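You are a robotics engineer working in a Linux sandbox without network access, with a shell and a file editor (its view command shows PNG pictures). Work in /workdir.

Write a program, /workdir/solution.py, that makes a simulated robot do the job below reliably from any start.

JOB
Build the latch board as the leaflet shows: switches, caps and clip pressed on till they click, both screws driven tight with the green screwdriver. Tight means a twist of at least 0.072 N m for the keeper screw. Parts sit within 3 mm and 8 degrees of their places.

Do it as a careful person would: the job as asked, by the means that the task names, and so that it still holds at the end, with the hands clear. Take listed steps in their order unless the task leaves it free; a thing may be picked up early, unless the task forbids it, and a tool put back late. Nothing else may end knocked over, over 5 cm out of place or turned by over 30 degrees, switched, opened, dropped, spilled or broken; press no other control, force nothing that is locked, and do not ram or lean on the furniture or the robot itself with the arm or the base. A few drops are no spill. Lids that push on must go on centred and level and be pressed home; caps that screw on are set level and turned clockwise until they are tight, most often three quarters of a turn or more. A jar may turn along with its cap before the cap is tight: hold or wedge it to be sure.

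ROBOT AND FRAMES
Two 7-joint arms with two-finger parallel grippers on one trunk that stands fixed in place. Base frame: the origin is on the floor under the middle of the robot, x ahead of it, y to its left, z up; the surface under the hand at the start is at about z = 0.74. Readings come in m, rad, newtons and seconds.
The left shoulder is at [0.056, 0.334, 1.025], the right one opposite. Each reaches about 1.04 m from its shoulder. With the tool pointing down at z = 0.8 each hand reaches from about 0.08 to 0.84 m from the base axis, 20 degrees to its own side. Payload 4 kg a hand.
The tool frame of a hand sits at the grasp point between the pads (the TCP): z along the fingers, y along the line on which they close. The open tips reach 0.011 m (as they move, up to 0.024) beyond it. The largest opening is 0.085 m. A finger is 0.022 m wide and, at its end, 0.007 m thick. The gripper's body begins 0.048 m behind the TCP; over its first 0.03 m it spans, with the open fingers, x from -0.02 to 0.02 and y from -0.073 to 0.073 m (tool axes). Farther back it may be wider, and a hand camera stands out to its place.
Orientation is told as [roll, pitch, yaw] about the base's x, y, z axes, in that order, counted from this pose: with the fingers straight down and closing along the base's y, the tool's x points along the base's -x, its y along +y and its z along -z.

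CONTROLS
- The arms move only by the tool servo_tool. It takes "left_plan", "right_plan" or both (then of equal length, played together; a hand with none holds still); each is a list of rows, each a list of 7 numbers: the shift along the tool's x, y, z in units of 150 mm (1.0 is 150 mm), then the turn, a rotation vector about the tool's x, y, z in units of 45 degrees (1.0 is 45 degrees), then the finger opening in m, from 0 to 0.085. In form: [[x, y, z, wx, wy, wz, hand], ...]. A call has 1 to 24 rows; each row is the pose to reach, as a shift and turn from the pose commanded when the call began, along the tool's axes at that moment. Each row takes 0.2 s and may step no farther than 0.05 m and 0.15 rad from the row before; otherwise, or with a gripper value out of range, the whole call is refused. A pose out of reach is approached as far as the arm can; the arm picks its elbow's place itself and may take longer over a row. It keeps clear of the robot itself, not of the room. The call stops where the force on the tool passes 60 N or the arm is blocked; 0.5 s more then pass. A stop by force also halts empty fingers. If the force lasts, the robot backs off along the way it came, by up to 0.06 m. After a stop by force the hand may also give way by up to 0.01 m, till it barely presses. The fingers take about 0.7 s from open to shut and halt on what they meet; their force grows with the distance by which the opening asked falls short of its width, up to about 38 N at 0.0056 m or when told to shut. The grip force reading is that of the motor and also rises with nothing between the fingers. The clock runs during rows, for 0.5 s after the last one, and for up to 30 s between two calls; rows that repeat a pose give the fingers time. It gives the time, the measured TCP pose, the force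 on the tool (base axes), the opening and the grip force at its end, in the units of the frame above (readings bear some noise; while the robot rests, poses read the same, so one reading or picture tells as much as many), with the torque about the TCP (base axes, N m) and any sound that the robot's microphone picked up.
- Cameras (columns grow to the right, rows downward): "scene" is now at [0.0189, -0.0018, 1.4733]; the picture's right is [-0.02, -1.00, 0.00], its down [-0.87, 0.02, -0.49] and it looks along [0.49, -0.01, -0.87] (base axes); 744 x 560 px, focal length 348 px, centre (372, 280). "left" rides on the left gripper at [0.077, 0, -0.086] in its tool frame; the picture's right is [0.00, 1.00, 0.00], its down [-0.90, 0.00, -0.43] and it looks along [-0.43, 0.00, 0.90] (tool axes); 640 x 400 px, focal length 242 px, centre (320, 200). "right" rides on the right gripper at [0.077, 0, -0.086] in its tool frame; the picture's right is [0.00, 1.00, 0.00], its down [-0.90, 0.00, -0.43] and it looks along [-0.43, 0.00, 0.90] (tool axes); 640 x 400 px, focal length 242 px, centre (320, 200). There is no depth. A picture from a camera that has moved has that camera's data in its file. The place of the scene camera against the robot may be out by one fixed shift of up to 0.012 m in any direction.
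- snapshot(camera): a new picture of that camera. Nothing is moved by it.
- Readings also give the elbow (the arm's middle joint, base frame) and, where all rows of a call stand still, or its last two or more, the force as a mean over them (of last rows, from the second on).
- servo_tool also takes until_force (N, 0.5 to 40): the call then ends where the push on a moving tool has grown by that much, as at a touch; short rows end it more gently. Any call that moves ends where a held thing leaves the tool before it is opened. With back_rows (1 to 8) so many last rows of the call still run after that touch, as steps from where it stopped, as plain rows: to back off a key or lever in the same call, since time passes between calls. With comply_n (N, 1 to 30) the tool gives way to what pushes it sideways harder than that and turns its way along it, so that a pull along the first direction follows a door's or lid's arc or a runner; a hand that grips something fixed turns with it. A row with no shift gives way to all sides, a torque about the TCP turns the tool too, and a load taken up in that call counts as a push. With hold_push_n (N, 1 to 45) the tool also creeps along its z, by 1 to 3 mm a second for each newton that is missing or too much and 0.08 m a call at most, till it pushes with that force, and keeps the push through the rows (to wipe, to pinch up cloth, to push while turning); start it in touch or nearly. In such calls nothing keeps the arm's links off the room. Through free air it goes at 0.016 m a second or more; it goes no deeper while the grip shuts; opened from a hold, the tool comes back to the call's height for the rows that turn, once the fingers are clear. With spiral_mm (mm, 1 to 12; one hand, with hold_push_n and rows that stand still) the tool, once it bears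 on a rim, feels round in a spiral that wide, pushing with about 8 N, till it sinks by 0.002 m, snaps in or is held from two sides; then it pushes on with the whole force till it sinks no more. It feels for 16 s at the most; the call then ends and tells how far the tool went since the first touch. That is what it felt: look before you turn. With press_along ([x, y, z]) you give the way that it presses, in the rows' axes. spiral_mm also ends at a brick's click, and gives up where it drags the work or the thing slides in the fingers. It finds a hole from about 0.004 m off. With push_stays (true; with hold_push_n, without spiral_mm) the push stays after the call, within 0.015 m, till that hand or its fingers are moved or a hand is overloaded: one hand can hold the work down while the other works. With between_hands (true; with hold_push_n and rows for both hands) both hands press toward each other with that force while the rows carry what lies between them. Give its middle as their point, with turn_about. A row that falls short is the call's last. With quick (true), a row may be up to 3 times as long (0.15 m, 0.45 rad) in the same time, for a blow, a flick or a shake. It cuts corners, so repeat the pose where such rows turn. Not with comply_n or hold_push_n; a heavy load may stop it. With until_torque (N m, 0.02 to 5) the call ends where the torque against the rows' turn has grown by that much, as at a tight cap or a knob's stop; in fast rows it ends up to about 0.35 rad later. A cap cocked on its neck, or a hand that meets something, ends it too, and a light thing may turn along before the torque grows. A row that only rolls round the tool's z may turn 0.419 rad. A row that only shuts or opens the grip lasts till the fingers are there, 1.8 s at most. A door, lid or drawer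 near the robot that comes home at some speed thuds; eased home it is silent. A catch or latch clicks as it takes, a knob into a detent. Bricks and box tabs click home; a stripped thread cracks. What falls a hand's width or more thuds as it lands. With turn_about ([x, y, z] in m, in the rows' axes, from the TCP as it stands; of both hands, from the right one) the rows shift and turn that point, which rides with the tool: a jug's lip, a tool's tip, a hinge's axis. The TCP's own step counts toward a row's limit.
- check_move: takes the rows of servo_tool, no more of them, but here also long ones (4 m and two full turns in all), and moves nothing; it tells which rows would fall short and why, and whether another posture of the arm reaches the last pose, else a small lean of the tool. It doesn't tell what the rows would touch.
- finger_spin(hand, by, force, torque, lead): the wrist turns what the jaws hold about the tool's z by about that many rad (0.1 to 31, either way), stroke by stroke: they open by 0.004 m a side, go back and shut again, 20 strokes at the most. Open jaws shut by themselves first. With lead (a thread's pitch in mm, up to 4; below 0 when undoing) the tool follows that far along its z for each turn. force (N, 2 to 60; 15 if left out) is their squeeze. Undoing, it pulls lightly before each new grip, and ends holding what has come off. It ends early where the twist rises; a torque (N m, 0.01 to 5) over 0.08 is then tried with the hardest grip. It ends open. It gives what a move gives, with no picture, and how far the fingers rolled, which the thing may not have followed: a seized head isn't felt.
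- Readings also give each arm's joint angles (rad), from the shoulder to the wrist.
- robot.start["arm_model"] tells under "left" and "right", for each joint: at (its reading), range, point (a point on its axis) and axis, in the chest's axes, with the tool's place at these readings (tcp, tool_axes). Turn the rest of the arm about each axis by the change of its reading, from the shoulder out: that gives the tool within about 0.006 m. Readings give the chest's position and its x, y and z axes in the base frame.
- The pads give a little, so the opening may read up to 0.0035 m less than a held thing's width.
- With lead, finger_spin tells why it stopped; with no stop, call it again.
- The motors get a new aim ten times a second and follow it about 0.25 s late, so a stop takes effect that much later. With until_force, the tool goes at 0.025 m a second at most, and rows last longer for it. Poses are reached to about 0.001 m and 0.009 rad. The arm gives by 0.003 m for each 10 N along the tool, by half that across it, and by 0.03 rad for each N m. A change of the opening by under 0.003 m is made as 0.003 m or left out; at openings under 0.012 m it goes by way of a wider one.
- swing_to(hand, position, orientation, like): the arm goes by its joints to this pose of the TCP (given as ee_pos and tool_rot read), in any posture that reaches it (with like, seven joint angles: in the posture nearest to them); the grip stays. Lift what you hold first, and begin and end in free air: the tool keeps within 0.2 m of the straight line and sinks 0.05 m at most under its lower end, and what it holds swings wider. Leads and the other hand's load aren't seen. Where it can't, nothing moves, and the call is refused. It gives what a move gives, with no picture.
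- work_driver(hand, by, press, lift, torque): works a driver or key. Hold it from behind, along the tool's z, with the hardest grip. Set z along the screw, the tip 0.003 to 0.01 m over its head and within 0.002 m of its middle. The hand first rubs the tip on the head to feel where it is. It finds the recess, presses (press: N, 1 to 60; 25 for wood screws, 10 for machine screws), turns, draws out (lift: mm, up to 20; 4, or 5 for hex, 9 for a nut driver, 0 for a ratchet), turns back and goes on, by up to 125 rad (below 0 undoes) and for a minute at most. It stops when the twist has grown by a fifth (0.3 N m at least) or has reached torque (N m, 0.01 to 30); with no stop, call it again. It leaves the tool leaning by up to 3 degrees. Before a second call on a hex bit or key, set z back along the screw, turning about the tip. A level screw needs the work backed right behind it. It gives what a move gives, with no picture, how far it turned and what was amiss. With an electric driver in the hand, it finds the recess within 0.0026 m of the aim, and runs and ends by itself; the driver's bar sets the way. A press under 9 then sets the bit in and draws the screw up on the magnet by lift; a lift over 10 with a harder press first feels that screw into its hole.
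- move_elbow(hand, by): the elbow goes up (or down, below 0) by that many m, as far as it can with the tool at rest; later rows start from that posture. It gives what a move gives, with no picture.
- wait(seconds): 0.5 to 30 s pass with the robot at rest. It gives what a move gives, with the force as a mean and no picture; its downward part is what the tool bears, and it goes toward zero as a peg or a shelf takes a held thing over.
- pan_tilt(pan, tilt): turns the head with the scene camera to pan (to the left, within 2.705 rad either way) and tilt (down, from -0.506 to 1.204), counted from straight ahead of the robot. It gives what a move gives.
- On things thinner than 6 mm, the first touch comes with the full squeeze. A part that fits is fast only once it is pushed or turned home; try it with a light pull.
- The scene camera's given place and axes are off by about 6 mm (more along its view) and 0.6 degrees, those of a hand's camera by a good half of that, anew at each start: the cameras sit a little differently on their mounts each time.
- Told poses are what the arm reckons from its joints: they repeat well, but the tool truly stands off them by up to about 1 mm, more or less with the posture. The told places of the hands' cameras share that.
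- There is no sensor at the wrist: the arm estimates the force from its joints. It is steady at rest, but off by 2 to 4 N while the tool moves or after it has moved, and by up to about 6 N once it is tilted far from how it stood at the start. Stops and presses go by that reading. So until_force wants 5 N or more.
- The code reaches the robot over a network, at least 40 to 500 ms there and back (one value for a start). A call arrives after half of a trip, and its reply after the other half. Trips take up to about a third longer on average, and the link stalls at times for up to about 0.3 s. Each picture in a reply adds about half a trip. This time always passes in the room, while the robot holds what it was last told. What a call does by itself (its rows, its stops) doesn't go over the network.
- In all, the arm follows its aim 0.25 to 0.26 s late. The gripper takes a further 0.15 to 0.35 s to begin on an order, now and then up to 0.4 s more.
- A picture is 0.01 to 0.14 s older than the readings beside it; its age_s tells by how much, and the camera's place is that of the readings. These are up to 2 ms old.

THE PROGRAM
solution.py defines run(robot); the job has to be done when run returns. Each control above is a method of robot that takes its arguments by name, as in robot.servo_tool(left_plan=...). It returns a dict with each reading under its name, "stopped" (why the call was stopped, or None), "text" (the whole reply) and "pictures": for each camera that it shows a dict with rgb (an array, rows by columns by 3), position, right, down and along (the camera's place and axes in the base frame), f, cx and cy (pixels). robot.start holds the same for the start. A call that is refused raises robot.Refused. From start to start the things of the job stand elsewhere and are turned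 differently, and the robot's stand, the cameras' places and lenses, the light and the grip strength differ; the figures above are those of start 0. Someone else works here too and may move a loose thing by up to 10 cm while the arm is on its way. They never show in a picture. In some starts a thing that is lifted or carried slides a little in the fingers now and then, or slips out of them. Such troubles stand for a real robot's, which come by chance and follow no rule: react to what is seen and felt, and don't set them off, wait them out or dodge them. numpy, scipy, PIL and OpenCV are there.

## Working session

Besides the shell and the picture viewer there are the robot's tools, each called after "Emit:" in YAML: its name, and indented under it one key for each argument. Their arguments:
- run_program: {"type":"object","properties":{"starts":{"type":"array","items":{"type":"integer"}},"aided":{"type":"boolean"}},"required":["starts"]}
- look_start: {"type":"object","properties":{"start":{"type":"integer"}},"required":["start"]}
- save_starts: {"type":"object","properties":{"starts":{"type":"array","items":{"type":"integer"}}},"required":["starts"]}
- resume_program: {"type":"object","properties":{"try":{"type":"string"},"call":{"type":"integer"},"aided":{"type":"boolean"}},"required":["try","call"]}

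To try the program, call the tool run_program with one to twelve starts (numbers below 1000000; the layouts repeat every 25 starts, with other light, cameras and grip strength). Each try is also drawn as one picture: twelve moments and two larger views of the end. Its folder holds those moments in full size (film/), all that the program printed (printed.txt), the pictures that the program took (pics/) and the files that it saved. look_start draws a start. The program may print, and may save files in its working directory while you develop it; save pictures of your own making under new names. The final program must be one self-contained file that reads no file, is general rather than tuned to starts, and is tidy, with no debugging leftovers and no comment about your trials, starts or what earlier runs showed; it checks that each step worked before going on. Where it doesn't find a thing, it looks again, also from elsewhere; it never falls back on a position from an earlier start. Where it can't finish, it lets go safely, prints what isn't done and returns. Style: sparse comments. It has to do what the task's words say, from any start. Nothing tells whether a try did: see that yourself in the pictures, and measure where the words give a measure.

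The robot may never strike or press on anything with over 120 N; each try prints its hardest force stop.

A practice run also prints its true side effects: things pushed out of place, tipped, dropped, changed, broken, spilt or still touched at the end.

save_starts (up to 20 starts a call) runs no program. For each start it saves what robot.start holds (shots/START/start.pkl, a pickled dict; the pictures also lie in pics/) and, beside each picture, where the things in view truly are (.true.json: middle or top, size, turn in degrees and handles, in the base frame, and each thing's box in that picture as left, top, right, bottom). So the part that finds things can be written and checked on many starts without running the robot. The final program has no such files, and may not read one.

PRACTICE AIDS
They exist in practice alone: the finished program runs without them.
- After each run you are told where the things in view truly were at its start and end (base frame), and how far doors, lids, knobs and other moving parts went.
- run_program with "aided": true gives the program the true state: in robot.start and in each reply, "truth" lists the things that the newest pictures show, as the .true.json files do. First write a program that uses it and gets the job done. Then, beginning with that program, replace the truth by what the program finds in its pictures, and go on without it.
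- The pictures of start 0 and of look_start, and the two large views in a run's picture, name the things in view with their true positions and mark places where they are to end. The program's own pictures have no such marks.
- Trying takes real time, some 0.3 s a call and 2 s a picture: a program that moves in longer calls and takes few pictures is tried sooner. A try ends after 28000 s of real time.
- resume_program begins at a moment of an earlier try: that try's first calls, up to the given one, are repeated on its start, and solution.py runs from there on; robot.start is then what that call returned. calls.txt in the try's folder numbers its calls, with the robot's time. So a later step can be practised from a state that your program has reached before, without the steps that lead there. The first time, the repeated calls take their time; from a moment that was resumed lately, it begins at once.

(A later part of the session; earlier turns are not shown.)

```bash
cd /workdir && cat src/70_hands.py
```

```text
# ---------------------------------------------------------------- going about the bench

SAFE = 0.79
SURVEY_HEIGHT = 0.904
SLIDES = [(3, 0, 0), (-3, 0, 0), (0, 0, 3), (0, 0, -3), (3, 0, 3), (-3, 0, -3)]


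class Hands:
    """Moves the two arms over the bench, one at a time, and finds, takes and lays down loose parts."""

    def __init__(self, robot):
        self.link, self.bench = Link(robot), Bench()
        scene = View(self.link.call("snapshot", camera="scene")["pictures"]["scene"])
        self.arms = [Arm(self.link, name, scene) for name in ("left", "right")]
        self.tumbled, self.surveys, self.fumbles, self.pending = set(), 0, 0, None

    def other(self, arm):
        return self.arms[arm is self.arms[0]]

    def way(self, arm, goal, opening):
        """The easiest way up, across and down to a pose."""
        relief = self.bench.relief() if self.bench.board is not None else None
        load = apply(arm.load.T, arm.load.kind.shape.points[::5]) if arm.load else np.zeros((0, 3))
        body = np.vstack([gripper(opening).corners, load])

        def lifted(T):
            return shifted(T, EZ * max(0, SAFE - apply(T, body)[:, 2].min()))

        def cost(poses):
            strain = np.maximum(arm.strain(np.array(poses)) - max(0.8, *arm.strain(np.array([start, end]))), 0).max()
            room = min(relief.room(T, opening, load) for T in poses) if relief else 1
            return len(poses) + 200 * strain + 20000 * max(0.006 - room, 0)
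        start, end = lifted(arm.T), lifted(goal)
        poses = [lifted(T) for T in arm.route(start, end, arm.twist)]
        if cost(poses) > len(poses) + 10:
            middle = np.clip((start[:3, 3] + end[:3, 3]) / 2, [0.42, -0.3, 0.84], [0.55, 0.3, 1])
            stops = [pose(middle + [0, y * arm.side, 0], facing(yaw * DEG)) for y in (0, 0.1) for yaw in range(0, 360, 45)]
            poses = min([poses] + [[lifted(T) for T in arm.route(start, stop, arm.twist) + arm.route(stop, end)] for stop in stops],
                        key=cost)
        stops = [arm.T, start] + poses + [end, goal, goal]
        return [T for A, B in zip(stops, stops[1:]) for T in line(A, B, 0.046, 0.146)]

    def travel(self, arm, goal, grip=None, alone=True, within=0.004):
        if alone:
            self.park(self.other(arm))
        if not arm.load and grip is not None and abs(grip - arm.grip) > 0.003 and arm.T[2, 3] < SAFE:
            arm.rise(SAFE - arm.T[2, 3])
        for attempt in range(2):
            if attempt or arm.tangled:
                self.regroup(arm)
            reply = arm.play(self.way(arm, goal, arm.opening if grip is None else max(grip, arm.opening)), grip)
            if arm.is_at(goal, within):
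                return
        raise Trouble(f"the {arm.name} hand did not arrive: {reply['stopped'] or 'out of reach'}")

    def regroup(self, arm):
        """Swings an arm into its usual posture."""
        x, y, z = arm.T[:3, 3]
        arm.through(pose([min(x, 0.7), y, max(z, 0.85)], arm.T[:3, :3]))
        for stop, end in itertools.product(([min(x, 0.55), y, 0.95], [0.55, 0.3 * arm.side, 1.05]), (0.48, 0.62)):
            arm.through(pose(stop, arm.T[:3, :3]))
            try:
                reply = self.link.call("swing_to", hand=arm.name, position=[end, 0.3 * arm.side, 1.02], orientation=[0, 0, 0],
                                       like=ELBOW_UP)
            except Trouble:
                continue
            return arm.check_load(reply)

    def park(self, arm):
        place = np.array([0.33, 0.45 * arm.side, 0.95])
        if dist(arm.T[:3, 3], place) > 0.03:
            self.travel(arm, pose(place, facing(60 * DEG * arm.side)), alone=False, within=0.03)

    def look(self, arm):
        return classify(arm.look(), arm.mat)

    def survey(self):
        """Looks the whole table over, from other places each time."""
        views, shift, yaw = [], (0, 0.05, -0.04)[self.surveys % 3], (0, 90, -60)[self.surveys % 3] * DEG
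        self.surveys += 1
        for arm in self.arms:
            own = []
            for x, y in ((0.41, 0.36), (0.56, 0.36), (0.70, 0.36), (0.70, 0.12), (0.56, 0.12), (0.41, 0.12)):
                R = rot(EY * -8 * DEG * (x > 0.6)) @ facing(yaw * arm.side)
                place = [min(x - 0.06 * (1 - np.cos(yaw)), 0.7), (y + shift - 0.05 * np.sin(yaw)) * arm.side, SURVEY_HEIGHT]
                self.travel(arm, pose(place, R), WIDE, within=0.04)
                if arm.mat is None and not own:
                    arm.calibrate()
                own.append(arm.look())
            arm.mat = np.median([mat_colour(view) for view in own], 0)
            views += [classify(view, arm.mat) for view in own]
        self.bench.chart(views, self.tumbled)

    def inspect(self, place, distance, avoid=(), slant=0.13):
        """A view of a place from this far off, facing another way than the views to avoid."""
        relief, options = self.bench.relief(), []
        for arm, yaw, pitch in itertools.product(self.arms, range(0, 360, 30), (0, -15, 15, -30, 30, -45)):
            R = facing(yaw * DEG, pitch * DEG)
            T = pose(place - R @ [CAMERA[0, 3] - slant * distance, 0, CAMERA[2, 3] + distance], R)
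            if arm.strain(T) < 0.9:
                alike = sum(max((T @ CAMERA)[:3, 0] @ view.T[:3, 0], 0) ** 2 for view in avoid)
                options.append(((pitch / 25) ** 2 + arm.strain(T) + np.linalg.norm(T - arm.T) * 0.4 + 4 * alike, arm, T))
        for _, arm, T in sorted(options, key=lambda o: o[0]):
            if relief.room(T, WIDE) > 0.012:
                self.travel(arm, T, WIDE, within=0.02)
                return self.look(arm)
        raise Trouble("a place could not be looked at")

    def on_board(self, but=None):
        return [(shape, self.bench.board @ local) for shape, local in self.bench.seated if local is not but]

    def measure_board(self, views, about, others=()):
        """Follows the board, which lies loose in its fixture. Gives the share of its edges that were found."""
        board, fits = self.bench.board, []
        for x, y in ((0, 0), (2, 0), (-2, 0), (0, 2), (0, -2)):
            if not fits or fits[0][1] < 0.45:
                T, found = fit(BOARD, board @ at(x, y), views, slack([1.5, 1.5, 0.3], [0.02, 0.02, 0.5]),
                               others=list(others) + self.on_board(), about=about)
                fits.append((T, found - 0.05 * bool(fits)))
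        T, found = max(fits, key=lambda f: f[1])
        if found > 0.3:
            self.bench.board = T
        return found

    def note(self, view, kind, near=None, within=1.0):
        kinds = SHINY if kind in SHINY else (kind,)
        self.bench.take_in([p for k in kinds for p in self.bench.spot(view, k, near, within, k in self.tumbled)])

    def known(self, kind):
        return [part for part in self.bench.loose if part.kind is kind]

    def search(self, kind, place, distances):
        """Looks round a place till one more part of this kind is known; tells whether it came to that."""
        count, views = len(self.known(kind)), []
        for distance in distances:
            with contextlib.suppress(Trouble):
                views.append(self.inspect(place, distance, views))
                self.note(views[-1], kind)
            if len(self.known(kind)) > count:
                return True
        return False

    def find(self, kind, near):
        """The loose parts of this kind, the surest and nearest to a place first. If none is known, it is searched for."""
        for afresh in (False, True):
            if afresh and not self.known(kind):
                self.survey()
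            for place in self.bench.unexplained(kind)[:4]:
                if not self.known(kind):
                    self.search(kind, place, (0.16 + kind.radius,) * 2)
        if not self.known(kind):
            self.fish(kind, self.bench.board[:3, 3])
        if not self.known(kind):
            raise Trouble(f"no {kind.name} was found")
        return sorted(self.known(kind), key=lambda part: dist(part.place, near) + 10 * max(0.76 - part.score, 0))

    def lose(self, part):
        """Gives up where a part was thought to lie, and looks for it nearby."""
        self.bench.loose = [p for p in self.bench.loose if p is not part]
        self.search(part.kind, part.place, (0.26, 0.2, 0.26))

    def approach(self, part, transfer, trust):
        """Looks at the part from just before the grasp; gives it if it lies as the plan took it to.

        trust: how much that reading is favoured over a fresh one.
        """
        arm, relief, poses = transfer.arm, self.bench.relief(), []
        for aside in (-0.025, -0.012, 0, 0.015):
            T = transfer.tool @ pose([aside, 0, -0.04])
            up = max(0.005 - relief.room(T, transfer.opening), 0)
            poses.append((max(arm.strain(shifted(T, EZ * up)), 0.9) + 10 * up + aside, shifted(T, EZ * up)))
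        self.travel(arm, min(poses, key=lambda p: p[0])[1], transfer.opening, within=0.015)
        view, kind = self.look(arm), part.kind
        self.bench.loose.remove(part)
        others = len(self.known(kind))
        self.note(view, kind, part.place, 0.13)
        seen = [p for p in self.bench.loose if p.kind is kind and dist(p.place, part.place) < 0.025]
        tracked = faced(view, track(view, part)) if kind in self.tumbled else track(view, part)
        rivals = [p for p in self.bench.loose if p.kind in SHINY and self.bench.clash(p, tracked)] if kind in SHINY else []
        if tracked.score > max([CREDIBLE] + [p.score - trust for p in seen + rivals]):
            self.bench.take_in([tracked])
            seen = [tracked]
        if len(self.known(kind)) == others and not seen:
            self.bench.failed.append(transfer.tool)
            self.lose(part)
        if not seen:
            return None
        seen = min(seen, key=lambda p: dist(p.place, part.place))
        seen.T, planned = lengthwise(view, kind, seen.T), transfer.tool
        transfer.start = min(turned(seen.T, seen.place, kind.rests[seen.rest][1]),
                             key=lambda T: np.linalg.norm(rotvec(inv(T) @ transfer.start)))
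        if not kind.rests[seen.rest][1]:
            transfer.start = pose(transfer.start[:3, 3], (planned @ turn(EX, -transfer.roll) @ inv(transfer.G))[:3, :3])
        room = self.bench.relief(seen).room(transfer.tool, transfer.opening)
        same = dist(planned[:3, 3], transfer.tool[:3, 3]) < 0.008 and np.linalg.norm(rotvec(inv(planned) @ transfer.tool)) < 0.2
        return seen if same and seen.rest == part.rest and room > -1.5 * MM and arm.strain(transfer.tool) < 1.1 else None

    def pick(self, part, transfer):
        arm, grip, T = transfer.arm, transfer.grip, transfer.tool
        arm.through(shifted(T, EZ * max(arm.T[2, 3] - T[2, 3], 0.02)), shifted(T, EZ * 0.018), shifted(T, EZ * 0.005), rest=1)
        touched = arm.feel_down(shifted(T, -EZ * 5 * MM))
        level = apply(arm.T, gripper(arm.opening).corners)[:, 2].min() - TABLE
        if level > apply(T, gripper(arm.opening).corners)[:, 2].min() - TABLE + 2.5 * MM:
            raise Trouble(f"the fingers met something beside the {part.kind.name}")
        level *= touched and abs(level) < 2 * MM
        arm.play([shifted(arm.T, EZ * (T[2, 3] + level - arm.T[2, 3]))] * 4, 0.0)
        if not -3.5 * MM < arm.opening - grip.width < 4 * MM:
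            arm.set_grip(transfer.opening)
            raise Trouble(f"the fingers did not close on the {part.kind.name} as they should")
        self.bench.loose.remove(part)
        held = inv(arm.T) @ shifted(transfer.start, EZ * level)
        pinch, axis = apply(held, grip.point), held[:3, :3] @ grip.axis
        square = rot(np.cross(axis, EY * np.sign(axis[1])))
        arm.load = Part(part.kind, part.rest, pose(pinch * [1, 0, 1], square) @ pose(-pinch) @ held, part.score)
        arm.width = arm.opening
        arm.rise(0.05)

    def measure_hold(self, arm, view):
        """Finds the held part in the hand's own picture; tells whether it sits about as it was taken."""
        load, R = arm.load, arm.T[:3, :3]
        freedom = slack([2, 1, 1], [0.3, 1, 0.3]) if load.kind is SCREWDRIVER else slack([1, 1.5, 0.4], [0.3, 0.7, 1])
        before, sight = load.place, unit(load.place - CAMERA[:3, 3])
        T, found = fit_from(SLIDES, load.kind.shape, arm.T @ load.T, [view], freedom, R, R @ sight)
        load.T = inv(arm.T) @ lengthwise(view, load.kind, T)
        return abs(np.cross(load.place - before, sight)[1]) < 1.5 * MM and found > 0.18 and arm.opening > arm.width - 1.2 * MM

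    def let_go(self, arm, lift=0.04, by=RELEASE):
        arm.load = None
        arm.set_grip(arm.opening + by)
        if arm.opening > arm.grip + 0.6 * MM:  # the fingers have come down on something wider
            arm.set_grip(arm.opening + RELEASE)
        arm.rise(lift)

    def lay_down(self, arm, goal, rest, release=RELEASE):
        """Lays the held part on the table, as near to this pose as its hold allows."""
        load = arm.load
        T = above_table(goal @ inv(load.T), arm.opening)
        self.travel(arm, shifted(T, EZ * 0.008))
        if arm.feel_down(shifted(T, -EZ * 4 * MM)):
            arm.rise(0.5 * MM)
        self.let_go(arm, by=release)
        self.bench.loose.append(Part(load.kind, rest, goal, load.score))

    def fish(self, kind, place, also=()):
        """Lifts a part that lies anyhow near a place onto a free spot; tells whether it found one there."""
        for within, distance in ((0.13, 0.22), (0.02 + kind.radius, 0.14 + 0.6 * kind.radius)):
            views = []
            for _ in range(4):
                views.append(self.inspect(place, distance, views, 0.5))
            self.measure_board(views, self.bench.board[:3, 3], [(kind.shape, T) for T in also])
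            stray = Stray(self.bench, kind, views, also)
            hull = stray.hull(place, within)
            if hull is None:
                return False
            place = hull.mean(0)
        P = stray.pose(hull)
        pinch = plan_pinch(self.bench, self.arms, kind, P)
        if pinch is None:
            raise Trouble(f"the {kind.name} lies where no grasp reaches it")
        arm, T, opening = pinch
        self.bench.failed.append(T)
        self.travel(arm, shifted(T, EZ * 0.03), opening)
        if arm.feel_down(T):
            arm.rise(0.5 * MM)
        arm.play([arm.T] * 4, 0.0)
        if arm.opening < 2.5 * MM:
            arm.set_grip(opening)
            raise Trouble(f"the fingers missed the {kind.name}")
        self.bench.sweep(kind.shape, P)
        flat = kind.lying(0, *apply(P, kind.middle)[:2], np.arctan2(P[1, 0], P[0, 0]))
        flat = shifted(flat, EZ * (apply(P, kind.shape.corners)[:, 2].min() - TABLE - MM))
        arm.load, arm.width = Part(kind, 0, inv(arm.T) @ flat, 0), arm.opening
        arm.through(shifted(arm.T, EZ * 0.02), shifted(arm.T, EZ * 0.05), step=0.005)
        self.set_aside(arm)
        return True

    def retrieve(self, kind, place, also=(), tries=4):
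        """Gets a part that went astray near a place back onto the table; tells whether it was found."""
        self.tumbled.add(kind)
        self.pending = functools.partial(self.retrieve, kind, place, also, tries - 1) if tries > 1 else None
        found = self.search(kind, place, (0.26, 0.2)) or self.fish(kind, place, also)
        self.pending = None
        return found

    def dislodge(self, part):
        """Fishes up a part that does not lie as it seems to."""
        self.bench.forget(part)
        if not self.fish(part.kind, part.place):
            raise Trouble(f"the {part.kind.name} does not show where it seemed to lie")

    def shove(self, part, seats):
        """Frees a part that no planned grasp reaches."""
        stroke = plan_shove(self.bench, self.arms, part, seats)
        if stroke is None:
            return self.dislodge(part)
        arm, poses = stroke
        self.travel(arm, shifted(poses[0], EZ * 0.012), 0.0)
        if not arm.feel_down(poses[0]):
            arm.play(poses[1:] + poses[-1:], until_force=12)
        arm.through(shifted(arm.T, EZ * 0.03 - 0.1 * (poses[-1] - poses[0])[:3, 3]))
        self.lose(part)

    def take(self, kind, seats, last=None):
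        """Gets a part of this kind into a hand, held so that it can go to one of the seats. Gives the transfer."""
        rechecked, misses = False, 0
        for _ in range(14):
            parts = self.find(kind, seats[0][:3, 3])
            plans = ((part, plan(self.bench, self.arms, part, seats, last)) for part in parts)
            part, transfer = next((p for p in plans if p[1]), (parts[0], None))
            if misses > 4 or self.fumbles > 1:
                misses = self.fumbles = 0
                self.dislodge(part)
                continue
            if transfer is None:
                if rechecked:
                    self.shove(part, seats)
                else:
                    self.lose(part)
                rechecked = True
                continue
            try:
                part = self.approach(part, transfer, 0.06 * misses - 0.03)
                misses = misses + 1 if part is None else 0
                if part is None:
                    continue
                self.pick(part, transfer)
            except Dropped:
                raise
            except Trouble:
                self.bench.failed.append(transfer.tool)
                self.fumbles += 1
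                raise
            self.fumbles = 0
            if transfer.rest == SEAT:
                return transfer
            if kind not in SHINY:
                self.measure_hold(transfer.arm, transfer.arm.look())
            self.lay_down(transfer.arm, transfer.goal, transfer.rest)
        raise Trouble(f"the {kind.name} could not be taken")

    def set_aside(self, arm):
        """Lays the held part on a free spot, and looks how it has come to lie."""
        load, spot = arm.load, self.bench.free_spot(arm.load.kind)
        goals = [load.kind.lying(load.rest, *spot[:2], yaw * DEG) for yaw in range(0, 360, 15)]
        self.lay_down(arm, min(goals, key=lambda P: arm.strain(P @ inv(load.T))), load.rest, 0.02)
        self.tumbled.add(load.kind)
        self.lose(self.bench.loose[-1])

    def recover(self, trouble=None):
        """Gets the hands clear after a trouble, and looks for what fell."""
        if isinstance(trouble, Dropped):
            self.pending = functools.partial(self.retrieve, trouble.kind, trouble.place)
        for arm in self.arms:
            if arm.T[2, 3] < SAFE:
                arm.rise(0.03)
            if arm.load and not arm.wields:
                self.set_aside(arm)
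        if self.pending:
            self.pending()

    def insist(self, step, *arguments, tries=12):
        """Does a step, and again after each trouble."""
        trouble = None
        for _ in range(tries):
            try:
                if trouble:
                    self.recover(trouble)
                return step(*arguments)
            except Trouble as new:
                trouble = new
                print(f"trouble: {trouble}")
        raise trouble
```

```bash
cd /workdir && cat src/80_job.py src/90_driver.py
```

```text
# ---------------------------------------------------------------- seating the parts

class Seat:
    """A part's place on the board. entry: how far above it (mm) the part first meets its posts;
    leeway: how far above it the part may come to a stop and still be on them."""

    def __init__(self, kind, local, entry, leeway, clicks=False):
        self.kind, self.local, self.entry, self.leeway, self.clicks = kind, local, entry * MM, leeway * MM, clicks
        self.regrasps, self.arm, self.hand, self.snapped = 0, None, None, False

    def places(self, board):
        T = shifted(board @ self.local, EZ * 3.5 * MM * (self.kind is RETURN_SPRING))
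        return turned(T, T[:3, 3], 0 if self.kind is KEEPER_SCREW else self.kind.rests[0][1])


def leaflet():
    switches = (BLACK_SWITCH, -58), (RED_SWITCH, 0), (GREY_SWITCH, 58)
    return ([Seat(kind, at(x, 30), 6.6, 3.5, True) for kind, x in switches]
            + [Seat(CAM_LEVER, at(x, y), 15, 2.5) for x, y in POSTS[:2]] + [Seat(LATCH_SLIDE, at(0, -30), 15, 2.5)]
            + [Seat(PUSH_CAP, at(x, y, 9), 6, 3.5, True) for x, y in POSTS]
            + [Seat(WIRE_CLIP, at(72, 0), 5, 3, True), Seat(RETURN_SPRING, at(84, -30, 4.9), 4, 3)]
            + [Seat(KEEPER_BAR, BAR_SEAT, 0, 3)] + [Seat(KEEPER_SCREW, at(x, 30, 24), 11, 1.5) for x in (-94, 94)])


PROBES = [(0, 0), (1.3, 0), (-1.3, 0), (0.7, 1.2), (0.7, -1.2), (2.6, 0), (-0.7, 1.2), (-0.7, -1.2), (-2.6, 0)]


class Fitter(Hands):
    """Puts the parts on the board."""

    def __init__(self, robot):
        super().__init__(robot)
        self.seats = leaflet()

    def hover(self, arm, seat, local):
        """Brings the held part over its seat and measures both. Gives the view and the hand's pose at the seat."""
        self.travel(arm, shifted(self.bench.board @ local @ inv(arm.load.T), EZ * (seat.entry + 6 * MM)))
        view = arm.look()
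        if seat.kind is not RETURN_SPRING and not self.measure_hold(arm, view) and seat.regrasps < 3:
            seat.regrasps += 1
            raise Trouble(f"the {seat.kind.name} slid in the fingers")
        self.measure_board([view], (self.bench.board @ local)[:3, 3], [(seat.kind.shape, arm.T @ arm.load.T)])
        return view, self.bench.board @ local @ inv(arm.load.T)

    def find_bar(self, view, others=()):
        """Where the loose bar lies on the board, beginning from the line that its colour draws."""
        P = self.bench.board @ BAR_SEAT
        pixels = np.argwhere(tinted(view, "yellow") & (view.blind == 0))[:, ::-1]
        x, y, _ = apply(inv(P), view.ground(pixels, P[2, 3] + 0.007)).T
        near = (np.abs(x) < 0.08) & (np.abs(y) < 0.04)
        if near.sum() > 200 and np.ptp(x[near]) > 0.06:
            slope, offset = np.polyfit(x[near], y[near], 1)
            P = P @ pose(EY * offset, rot(EZ * slope))
        T, found = fit(BAR, P, [view], slack([0.1, 2, 0.5], [1, 0.3, 1.5]), P[:3, :3], others)
        return lengthwise(view, KEEPER_BAR, T, others), found

    def align_bar(self, seat):
        """Swings the bar back over its posts if it has shifted."""
        arm, views, holes = seat.arm, [], np.outer([-1, 1], EX * 0.094)
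        for _ in range(4):
            P = self.bench.board @ BAR_SEAT
            views.append(self.inspect(P[:3, 3], 0.19, views[-1:]))
            self.measure_board(views[-1:], P[:3, 3])
            P, (T, found) = self.bench.board @ BAR_SEAT, self.find_bar(views[-1])
            if found > 0.35 and np.linalg.norm((apply(T, holes) - apply(P, holes))[:, :2], axis=1).max() < 3 * MM:
                return
            if found > 0.35:
                goal = self.bench.board @ seat.hand
                self.travel(arm, shifted(T @ inv(P) @ goal, EZ * 0.025), 0.024)
                arm.feel_down(T @ inv(P) @ goal)
                arm.play([arm.T] * 4, 0.0)
                arm.through(shifted(arm.T, EZ * 2 * MM), shifted(goal, EZ * 2 * MM), goal, step=2 * MM, rest=1, until_force=10)
                self.let_go(arm)
        raise Trouble("the keeper bar would not line up with its posts")

    def thread_bar(self, arm, seat, view, T):
        """Feels a screw into the loose bar's hole and draws the bar over the post. Gives the corrected seat pose."""
        board = self.bench.board
        mouth = apply(board, seat.local[:3, 3] - EZ * 5 * MM)
        screw = [(SCREW, arm.T @ arm.load.T)]
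        bar, _ = fit(BAR, board @ BAR_SEAT, [view], slack([2, 2, 0.2], [0.05, 0.05, 1]), about=mouth, others=screw,
                     reaches=(10, 8, 6, 4, 3, 2, 1.5))
        bar = lengthwise(view, KEEPER_BAR, bar, screw)
        aside = (apply(bar @ inv(board @ BAR_SEAT), mouth) - mouth) * [1, 1, 0]
        ahead, across = unit(T[:3, 2] * [1, 1, 0]), T[:3, 1]
        for a, b in PROBES:
            P = shifted(T, (a * ahead + b * across) * MM)
            arm.through(shifted(arm.T, EZ * max(P[2, 3] + 0.014 - arm.T[2, 3], 0)), shifted(P, aside + EZ * 0.014), rest=1)
            arm.feel_down(shifted(P, aside + EZ * 0.005), 5)
            if arm.T[2, 3] - P[2, 3] < 0.007:
                arm.through(shifted(P, EZ * 0.006), step=2 * MM, rest=1)
                return P
        raise Trouble("the screw did not find the bar's hole")

    def insert(self, arm, seat, goal):
        """Lowers the held part onto its posts. Tells whether it snapped home."""
        kind, local, snaps = seat.kind, inv(self.bench.board) @ goal, self.link.snaps
        for _ in range(3):
            view, T = self.hover(arm, seat, local)
            if kind is KEEPER_SCREW:
                T = self.thread_bar(arm, seat, view, T)
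            else:
                arm.through(shifted(T, EZ * (seat.entry + 2 * MM)), rest=1)
            if arm.feel_down(shifted(T, -EZ * (0 if kind is RETURN_SPRING else 2 * MM))) and kind is RETURN_SPRING:
                arm.rise(MM)
            if arm.T[2, 3] - T[2, 3] > seat.leeway and self.link.snaps == snaps and seat.entry:
                arm.push(5 if kind is KEEPER_SCREW else 10, 3, spiral_mm=3)
            if self.link.snaps > snaps:
                return True
            if arm.T[2, 3] - T[2, 3] < max(seat.leeway, 0.35 * seat.entry * (kind is not KEEPER_SCREW)):
                if seat.clicks and kind.shape is not SWITCH:
                    arm.push(28)
                    arm.rise(MM)
                return self.link.snaps > snaps
            arm.rise(seat.entry + 0.008)
        raise Trouble(f"the {kind.name} would not go onto its seat")

    def touch(self, arm, seat, R):
        """Sets the shut fingertips on a part; tells how far above its seated top they come to rest."""
        top = apply(self.bench.board @ seat.local, EZ * seat.kind.shape.corners[:, 2].max())
        tips = np.vstack([gripper(0).solids[k].rings[-1] for k in (5, 9)]) @ R.T
        T = pose(top - tips[tips[:, 2] < tips[:, 2].min() + 0.5 * MM].mean(0), R)
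        if not arm.is_at(T, 0.06, 35):
            self.travel(arm, shifted(T, EZ * 0.025), 0.0)
        arm.through(shifted(T, EZ * 0.025), rest=2, grip=0.0)
        arm.through(shifted(T, EZ * 0.008), rest=2)
        arm.feel_down(shifted(T, -EZ * 3 * MM))
        return arm.T[2, 3] - T[2, 3]

    def press(self, seat):
        """Presses a part home till it snaps."""
        arm, snaps = seat.arm, self.link.snaps
        there = self.touch(arm, seat, (self.bench.board @ seat.hand)[:3, :3]) > -2 * MM
        for force in (30, 38, 45):
            if there and self.link.snaps == snaps:
                arm.push(force)
        seat.snapped = self.link.snaps > snaps
        arm.through(shifted(arm.T, EZ * 0.04), rest=1, grip=0.035)

    def bed(self, seat):
        """Rubs the spring to and fro till it lies flat in its pocket; tells whether it does."""
        arm, R = seat.arm, (self.bench.board @ seat.hand)[:3, :3]
        R, along = rot(np.cross(R[:, 2], -EZ)) @ R, self.bench.board[:3, 0]
        for reach in (2, 3.5, 5, 0):
            high = self.touch(arm, seat, R)
            if high > 1.5 * MM and reach:
                rub = [shifted(arm.T, along * reach * MM * np.sin(a)) for a in np.linspace(0, 2 * np.pi, 17)]
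                arm.play(rub, hold_push_n=7)
            arm.through(shifted(arm.T, EZ * 0.035), rest=1, grip=0.035)
            if high < 1.5 * MM:
                return True
        return False

    def verify(self, view, seat):
        """The pose in which the part shows at its seat; None if it does not show there."""
        kind, P, others = seat.kind, self.bench.board @ seat.local, self.on_board(seat.local)
        self.measure_board([view], P[:3, 3], [(kind.shape, P)])
        P = self.bench.board @ seat.local
        if kind is KEEPER_BAR:
            T, found = self.find_bar(view, others)
            return T if found > 0.35 and looks_like(view, kind, T) else None
        T, found = fit_from([(0, 0, 3), (0, 0, 6)], kind.shape, P, [view], slack([1.5, 1.5, 0.5], [1, 1, 2]), P[:3, :3],
                            unit(P[:3, 3] - view.eye), others)
        if looks_like(view, kind, P if kind in SHINY else T) and found > 0.25:
            return P if kind in SHINY else T
        return None

    def sits(self, seat, T):
        P, middle = self.bench.board @ seat.local, seat.kind.middle
        return T is not None and dist(apply(T, middle), apply(P, middle)) < 2.5 * MM

    def check(self, seat):
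        """Looks at a seat, from elsewhere too unless the part shows to sit there. Gives its pose or None."""
        views = [self.look(seat.arm)]
        poses = [self.verify(views[0], seat)]
        while len(views) < 3 and not self.sits(seat, poses[-1]):
            views.append(self.inspect((self.bench.board @ seat.local)[:3, 3], 0.15 + 0.4 * seat.kind.radius, views))
            poses.append(self.verify(views[-1], seat))
        return next((T for T in poses[::-1] if T is not None), None)

    def install(self, seat):
        kind = seat.kind
        if seat.hand is None:
            if kind is KEEPER_SCREW:
                self.align_bar(self.seats[-3])
            transfer = self.take(kind, seat.places(self.bench.board))
            seat.snapped = self.insert(transfer.arm, seat, transfer.goal)
            seat.arm, seat.hand = transfer.arm, inv(self.bench.board) @ transfer.arm.T
            self.let_go(transfer.arm, 0.035)
        if seat.clicks and not seat.snapped:
            self.verify(self.look(seat.arm), seat)
            self.press(seat)
        propped = kind is RETURN_SPRING and not self.bed(seat)
        T = seat.places(self.bench.board)[0] if propped else self.check(seat)
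        P = self.bench.board @ seat.local
        if not self.sits(seat, T) and not seat.snapped:
            hand, seat.hand = seat.hand, None
            self.tumbled.add(kind)
            if T is not None:
                self.bench.loose.append(Part(kind, 0, T, 1))
            if T is not None or self.retrieve(kind, P[:3, 3], [P]):
                raise Trouble(f"the {kind.name} was not on its seat")
            seat.hand = hand
            print(f"the {kind.name} went onto its seat, but does not show clearly there")
        self.bench.failed = []
        self.bench.seated.append((kind.shape, seat.local))


# ---------------------------------------------------------------- driving the screws

TIP = np.array([108, 0, 0]) * MM
STROKE = 1.5 * np.pi
MOST_LEAN = 15 * DEG
FLATS = 30.4 * MM
BEHIND = [pose([-0.047, 0, 0], np.c_[s * EY, s * EZ, EX]) for s in (1, -1)]
NECK = pose([-0.006, 0, 0.002], np.c_[EX, -EY, -EZ])
AFTER, BESIDE = (0, 0, -0.075), (0.04, 0, -0.05)


def exchange(giver):
    """Where the driver passes between the hand at its neck and the hand behind it."""
    x, z = unit([0, giver.side, -1]), unit([0, giver.side, 1])
    return pose([0.5, 0, 0.86], np.c_[x, np.cross(z, x), z])


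def stance(arm, place, tip):
    """How the hand stands as a stroke begins at this place, and its lean, which is no more than the reach asks."""
    across = np.cross(-EZ, unit((place - arm.shoulder) * [1, 1, 0]))
    for lean in np.arange(0, 25, 0.5) * DEG:
        R = rot(across * lean) @ DOWN
        reach, _, _, twist = arm.posture(pose(place + 0.012 * EZ - R @ tip, R))
        if reach < 0.712:
            break
    return R @ rot(-EZ * (twist + STROKE / 2 + 0.2)), lean


class Job(Fitter):
    """Adds the work with the screwdriver."""

    def __init__(self, robot):
        super().__init__(robot)
        self.driver_home = None

    def fit_driver(self, arm, views, others, freedom, pitches=(0, -3, 3, -7, 7, -12, 12, -18, 18)):
        """Finds the driver in a hand from views that are given in that hand's frame."""
        starts = [turn(EY, pitch * DEG) @ arm.load.T for pitch in pitches] + [arm.load.T @ at(x, 0) for x in (-5, 5)]
        T, found = max((fit(DRIVER, T, views, freedom, others=others, reaches=(8, 6, 4, 3, 2, 1.5), about=np.zeros(3))
                        for T in starts), key=lambda f: f[1])
        if found < 0.3:
            raise Trouble("the screwdriver does not show where the hand should hold it")
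        arm.load.T = T
        return found

    def measure_driver(self, arm):
        views = [a.look().seen_from(arm.T) for a in self.arms]
        hands = [(gripper(a.opening), inv(arm.T) @ a.T) for a in self.arms]
        return self.fit_driver(arm, views, hands, slack([3, 0.5, 3], [0.5, 3, 0.5]))

    def true_up(self, arm):
        """Measures the tip from three sides with the other hand's camera, so that the camera's errors cancel."""
        views = []
        for twist in np.copysign(2 * np.pi / 3, arm.twist) * np.array([1, 0, -1]):
            arm.roll(twist - arm.twist)
            views.append(self.other(arm).look().seen_from(arm.T))
        return self.fit_driver(arm, views, [(gripper(arm.opening), np.eye(4))], slack([2, 1, 2], [1.5, 2, 0.5]))

    def meet(self, giver):
        """Brings the driver to the exchange, and the other hand before it. Gives that hand's grasp."""
        taker, back = self.other(giver), giver.wields
        D = exchange(taker if back else giver)
        self.travel(giver, D @ inv(giver.load.T))
        G = NECK if back else min(BEHIND, key=lambda G: taker.strain(D @ G))
        self.travel(taker, D @ G @ pose(BESIDE if back else AFTER), 0.055, alone=False)
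        return G

    def seize(self, arm, tries):
        """Shuts the hand on the handle, rolled on till the pads lie on its flats. Gives the turn that undoes that."""
        start, step, widths = arm.T, -np.copysign(np.pi / 8, arm.twist), []
        while True:
            k = len(widths) if len(widths) < tries else int(np.argmin(widths))
            arm.through(start @ turn(EZ, k * step), rest=1)
            arm.play([start @ turn(EZ, k * step)] * 5, 0.0)
            if arm.opening < FLATS or k < len(widths) or tries == 1:
                return turn(EZ, -k * step)
            widths.append(arm.opening)
            arm.set_grip(0.05)

    def hand_over(self, giver):
        """Passes the driver from a grip at its neck to one from behind, or back."""
        taker, back, G = self.other(giver), giver.wields, self.meet(giver)
        self.measure_driver(giver)
        D = giver.T @ giver.load.T
        taker.through(D @ G @ pose([0, 0, -0.04]), D @ G, step=0.005, rest=1, until_force=10)
        if not taker.is_at(D @ G, 0.006):
            taker.through(taker.T @ pose([0, 0, -0.07]))
            raise Trouble("the second hand met the screwdriver too soon")
        roll = self.seize(taker, 1 if back else 8)
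        if not 0.02 < taker.opening < 0.04:
            taker.set_grip(0.055)
            taker.through(taker.T @ pose([0, 0, -0.07]))
            raise Trouble("the second hand did not close on the screwdriver")
        held = inv(taker.T @ roll) @ D
        held[1, 3] = 0
        giver.load, taker.load, taker.width = None, Part(SCREWDRIVER, 0, held, 1), taker.opening
        giver.set_grip(0.055)
        giver.through(giver.T @ pose([0, 0, -0.03]), giver.T @ pose(AFTER if back else BESIDE), rest=1)
        self.measure_driver(taker)

    def put_driver_down(self):
        for arm in self.arms:
            if arm.wields:
                self.hand_over(arm)
        for arm in self.arms:
            if arm.load and arm.strain(self.driver_home @ inv(arm.load.T)) < 0.9:
                self.lay_down(arm, self.driver_home, 0)
            elif arm.load:
                self.set_aside(arm)

    def fetch_driver(self, arm):
        """Gets the driver into this hand, held from behind, and measures its tip."""
        if arm.wields:
            self.meet(arm)
        else:
            self.put_driver_down()
            giver = self.other(arm)
            self.take(SCREWDRIVER, [exchange(giver)], giver)
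            self.measure_hold(giver, giver.look())
            self.hand_over(giver)
        self.true_up(arm)
        if np.hypot(*apply(arm.load.T, TIP)[:2]) > 0.01:
            self.hand_over(arm)
            raise Trouble("the screwdriver sat askew in the hand")

    def spot_driver(self):
        self.lose(self.find(SCREWDRIVER, self.bench.board[:3, 3])[0])
        return self.find(SCREWDRIVER, self.bench.board[:3, 3])[0]

    def mark_driver(self):
        self.driver_home = self.spot_driver().T

    def return_driver(self):
        self.put_driver_down()
        for _ in range(3):
            driver, home = self.spot_driver(), self.driver_home
            if dist(driver.place, apply(home, SCREWDRIVER.middle)) < 0.02 and driver.T[:3, 0] @ home[:3, 0] > np.cos(12 * DEG):
                return
            self.lay_down(self.take(SCREWDRIVER, [home]).arm, home, 0)
        raise Trouble("the screwdriver would not stay in its place")

    def head(self, seat):
        return apply(self.bench.board @ seat.local, EZ * 4.2 * MM)

    def aim(self, arm, seat, R):
        """Measures the board from two sides of a screw, and corrects the hand's camera by the difference."""
        tip, views, drivers, heads = apply(arm.load.T, TIP), [], [], []
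        for side in (R @ rot(EZ * np.pi), R):
            self.travel(arm, pose(self.head(seat) + EZ * 0.012 - side @ tip, side))
            views.append(arm.look())
            drivers.append((DRIVER, arm.T @ arm.load.T))
        for some in (views, views[1:]):
            if max(self.measure_board(some, self.head(seat), drivers) for _ in range(2)) < 0.3:
                raise Trouble("the board does not show where it should lie")
            heads.append(self.head(seat))
        arm.mount = pose(R=rot(np.cross((heads[1] - heads[0]) @ R, tip) / (tip @ tip))) @ arm.mount

    def line_up(self, arm, seat, R):
        """Measures the board and the tip afresh. Gives the hand's pose with the tip on the head."""
        view = arm.look()
        self.measure_board([view], self.head(seat), [(DRIVER, arm.T @ arm.load.T)])
        self.fit_driver(arm, [view.seen_from(arm.T)], [(gripper(arm.opening), np.eye(4))],
                        slack([0.01, 0.5, 1], [1, 0.01, 0.01]), (0,))
        return pose(self.head(seat) - R @ apply(arm.load.T, TIP), R)

    def twirl(self, arm, angle, step, torque):
        """Turns the driver about its tip while pressing; tells whether the twist came up to this torque."""
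        start, tip = arm.T, pose(apply(arm.load.T, TIP))
        poses = [start @ tip @ turn(EZ, a) @ inv(tip) for a in np.arange(0, angle + step / 2, step)]
        return "torque grew" in arm.play(poses, hold_push_n=10, until_torque=torque)["text"]

    def withdraw(self, arm, seat):
        """Eases the tip out of a tight screw. If the board rises with it, it is set down and the tip wiggled."""
        start, board = arm.T, self.bench.board
        far = apply(board, seat.local[:3, 3] * [-1, 1, 0])
        for wiggle in (0, 0.04, 0.1):
            arm.play([shifted(start @ turn(EZ, -wiggle * (k % 2)), EZ * 0.3 * MM * min(k, 20)) for k in range(23)])
            others = self.on_board() + [(DRIVER, arm.T @ arm.load.T)]
            T, _ = fit(BOARD, board, [arm.look()], slack([1.5, 1.5, 0.2], [0.5, 2, 0.5]), board[:3, :3], others, about=far)
            if (T @ seat.local - board @ seat.local)[2, 3] < 2.2 * MM:
                break
            arm.through(start, step=MM, until_force=10)
        arm.rise(0.03)

    def wielder(self, seat):
        """The arm for a screw: the same for both, unless it would have to lean too far."""
        def lean(arm, x):
            return stance(arm, apply(self.bench.board, seat.local[:3, 3] * [x, 1, 1]), 0.162 * EZ)[1]
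        arm = min(self.arms, key=lambda a: max(lean(a, 1), lean(a, -1)) - DEG * a.wields)
        return arm if lean(arm, 1) < MOST_LEAN + DEG * arm.wields else self.other(arm)

    def drive(self, seat):
        """Turns a screw in, stroke by stroke, till it is tight."""
        arm, heights = self.wielder(seat), []
        self.fetch_driver(arm)
        R = stance(arm, self.head(seat), apply(arm.load.T, TIP))[0]
        self.aim(arm, seat, R)
        while len(heights) < 3 or len(heights) < 13 and np.ptp(heights[-3:]) > 0.5 * MM:
            T = self.line_up(arm, seat, R)
            for _ in range(2):
                arm.through(shifted(T, EZ * 0.004), rest=2)
            arm.feel_down(shifted(T, -EZ * 0.012), 5)
            tight = self.twirl(arm, STROKE, 0.14, 0.3) and self.twirl(arm, 0.8, 0.08, 0.22)
            heights.append(arm.T[2, 3])
            depth = (self.head(seat) - apply(arm.T @ arm.load.T, TIP))[2]
            self.report(len(heights), apply(arm.T @ arm.load.T, TIP) - self.head(seat), tight)
            if tight and depth > 3 * MM:
                return self.withdraw(arm, seat)
            arm.rise(0.004, step=MM)
            arm.rise(0.008 + max(depth, 0))
            arm.roll(0.4 - (angle_about(T[:3, 0], arm.T[:3, 0], T[:3, 2]) + 0.4) % (2 * np.pi))
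        raise Trouble("the screw does not follow the screwdriver")

    def report(self, *a):
        pass

    def finish(self):
        """Puts away what the hands hold, and parks them."""
        with contextlib.suppress(Trouble):
            self.insist(self.put_driver_down if self.driver_home is not None else self.recover, tries=3)
        for arm in self.arms:
            with contextlib.suppress(Trouble):
                self.insist(self.park, arm, tries=3)


def run(robot):
    job = Job(robot)
    steps = ([("find the board and the parts", job.survey)]
             + [(f"seat the {seat.kind.name}", functools.partial(job.install, seat)) for seat in job.seats]
             + [("find the screwdriver", job.mark_driver)]
             + [("drive a screw tight", functools.partial(job.drive, seat)) for seat in job.seats[-2:]]
             + [("put the screwdriver back", job.return_driver)])
    try:
        while steps:
            job.insist(steps[0][1])
            steps.pop(0)
    except Trouble:
        print("not done:", ", ".join(name for name, _ in steps))
    job.finish()
```

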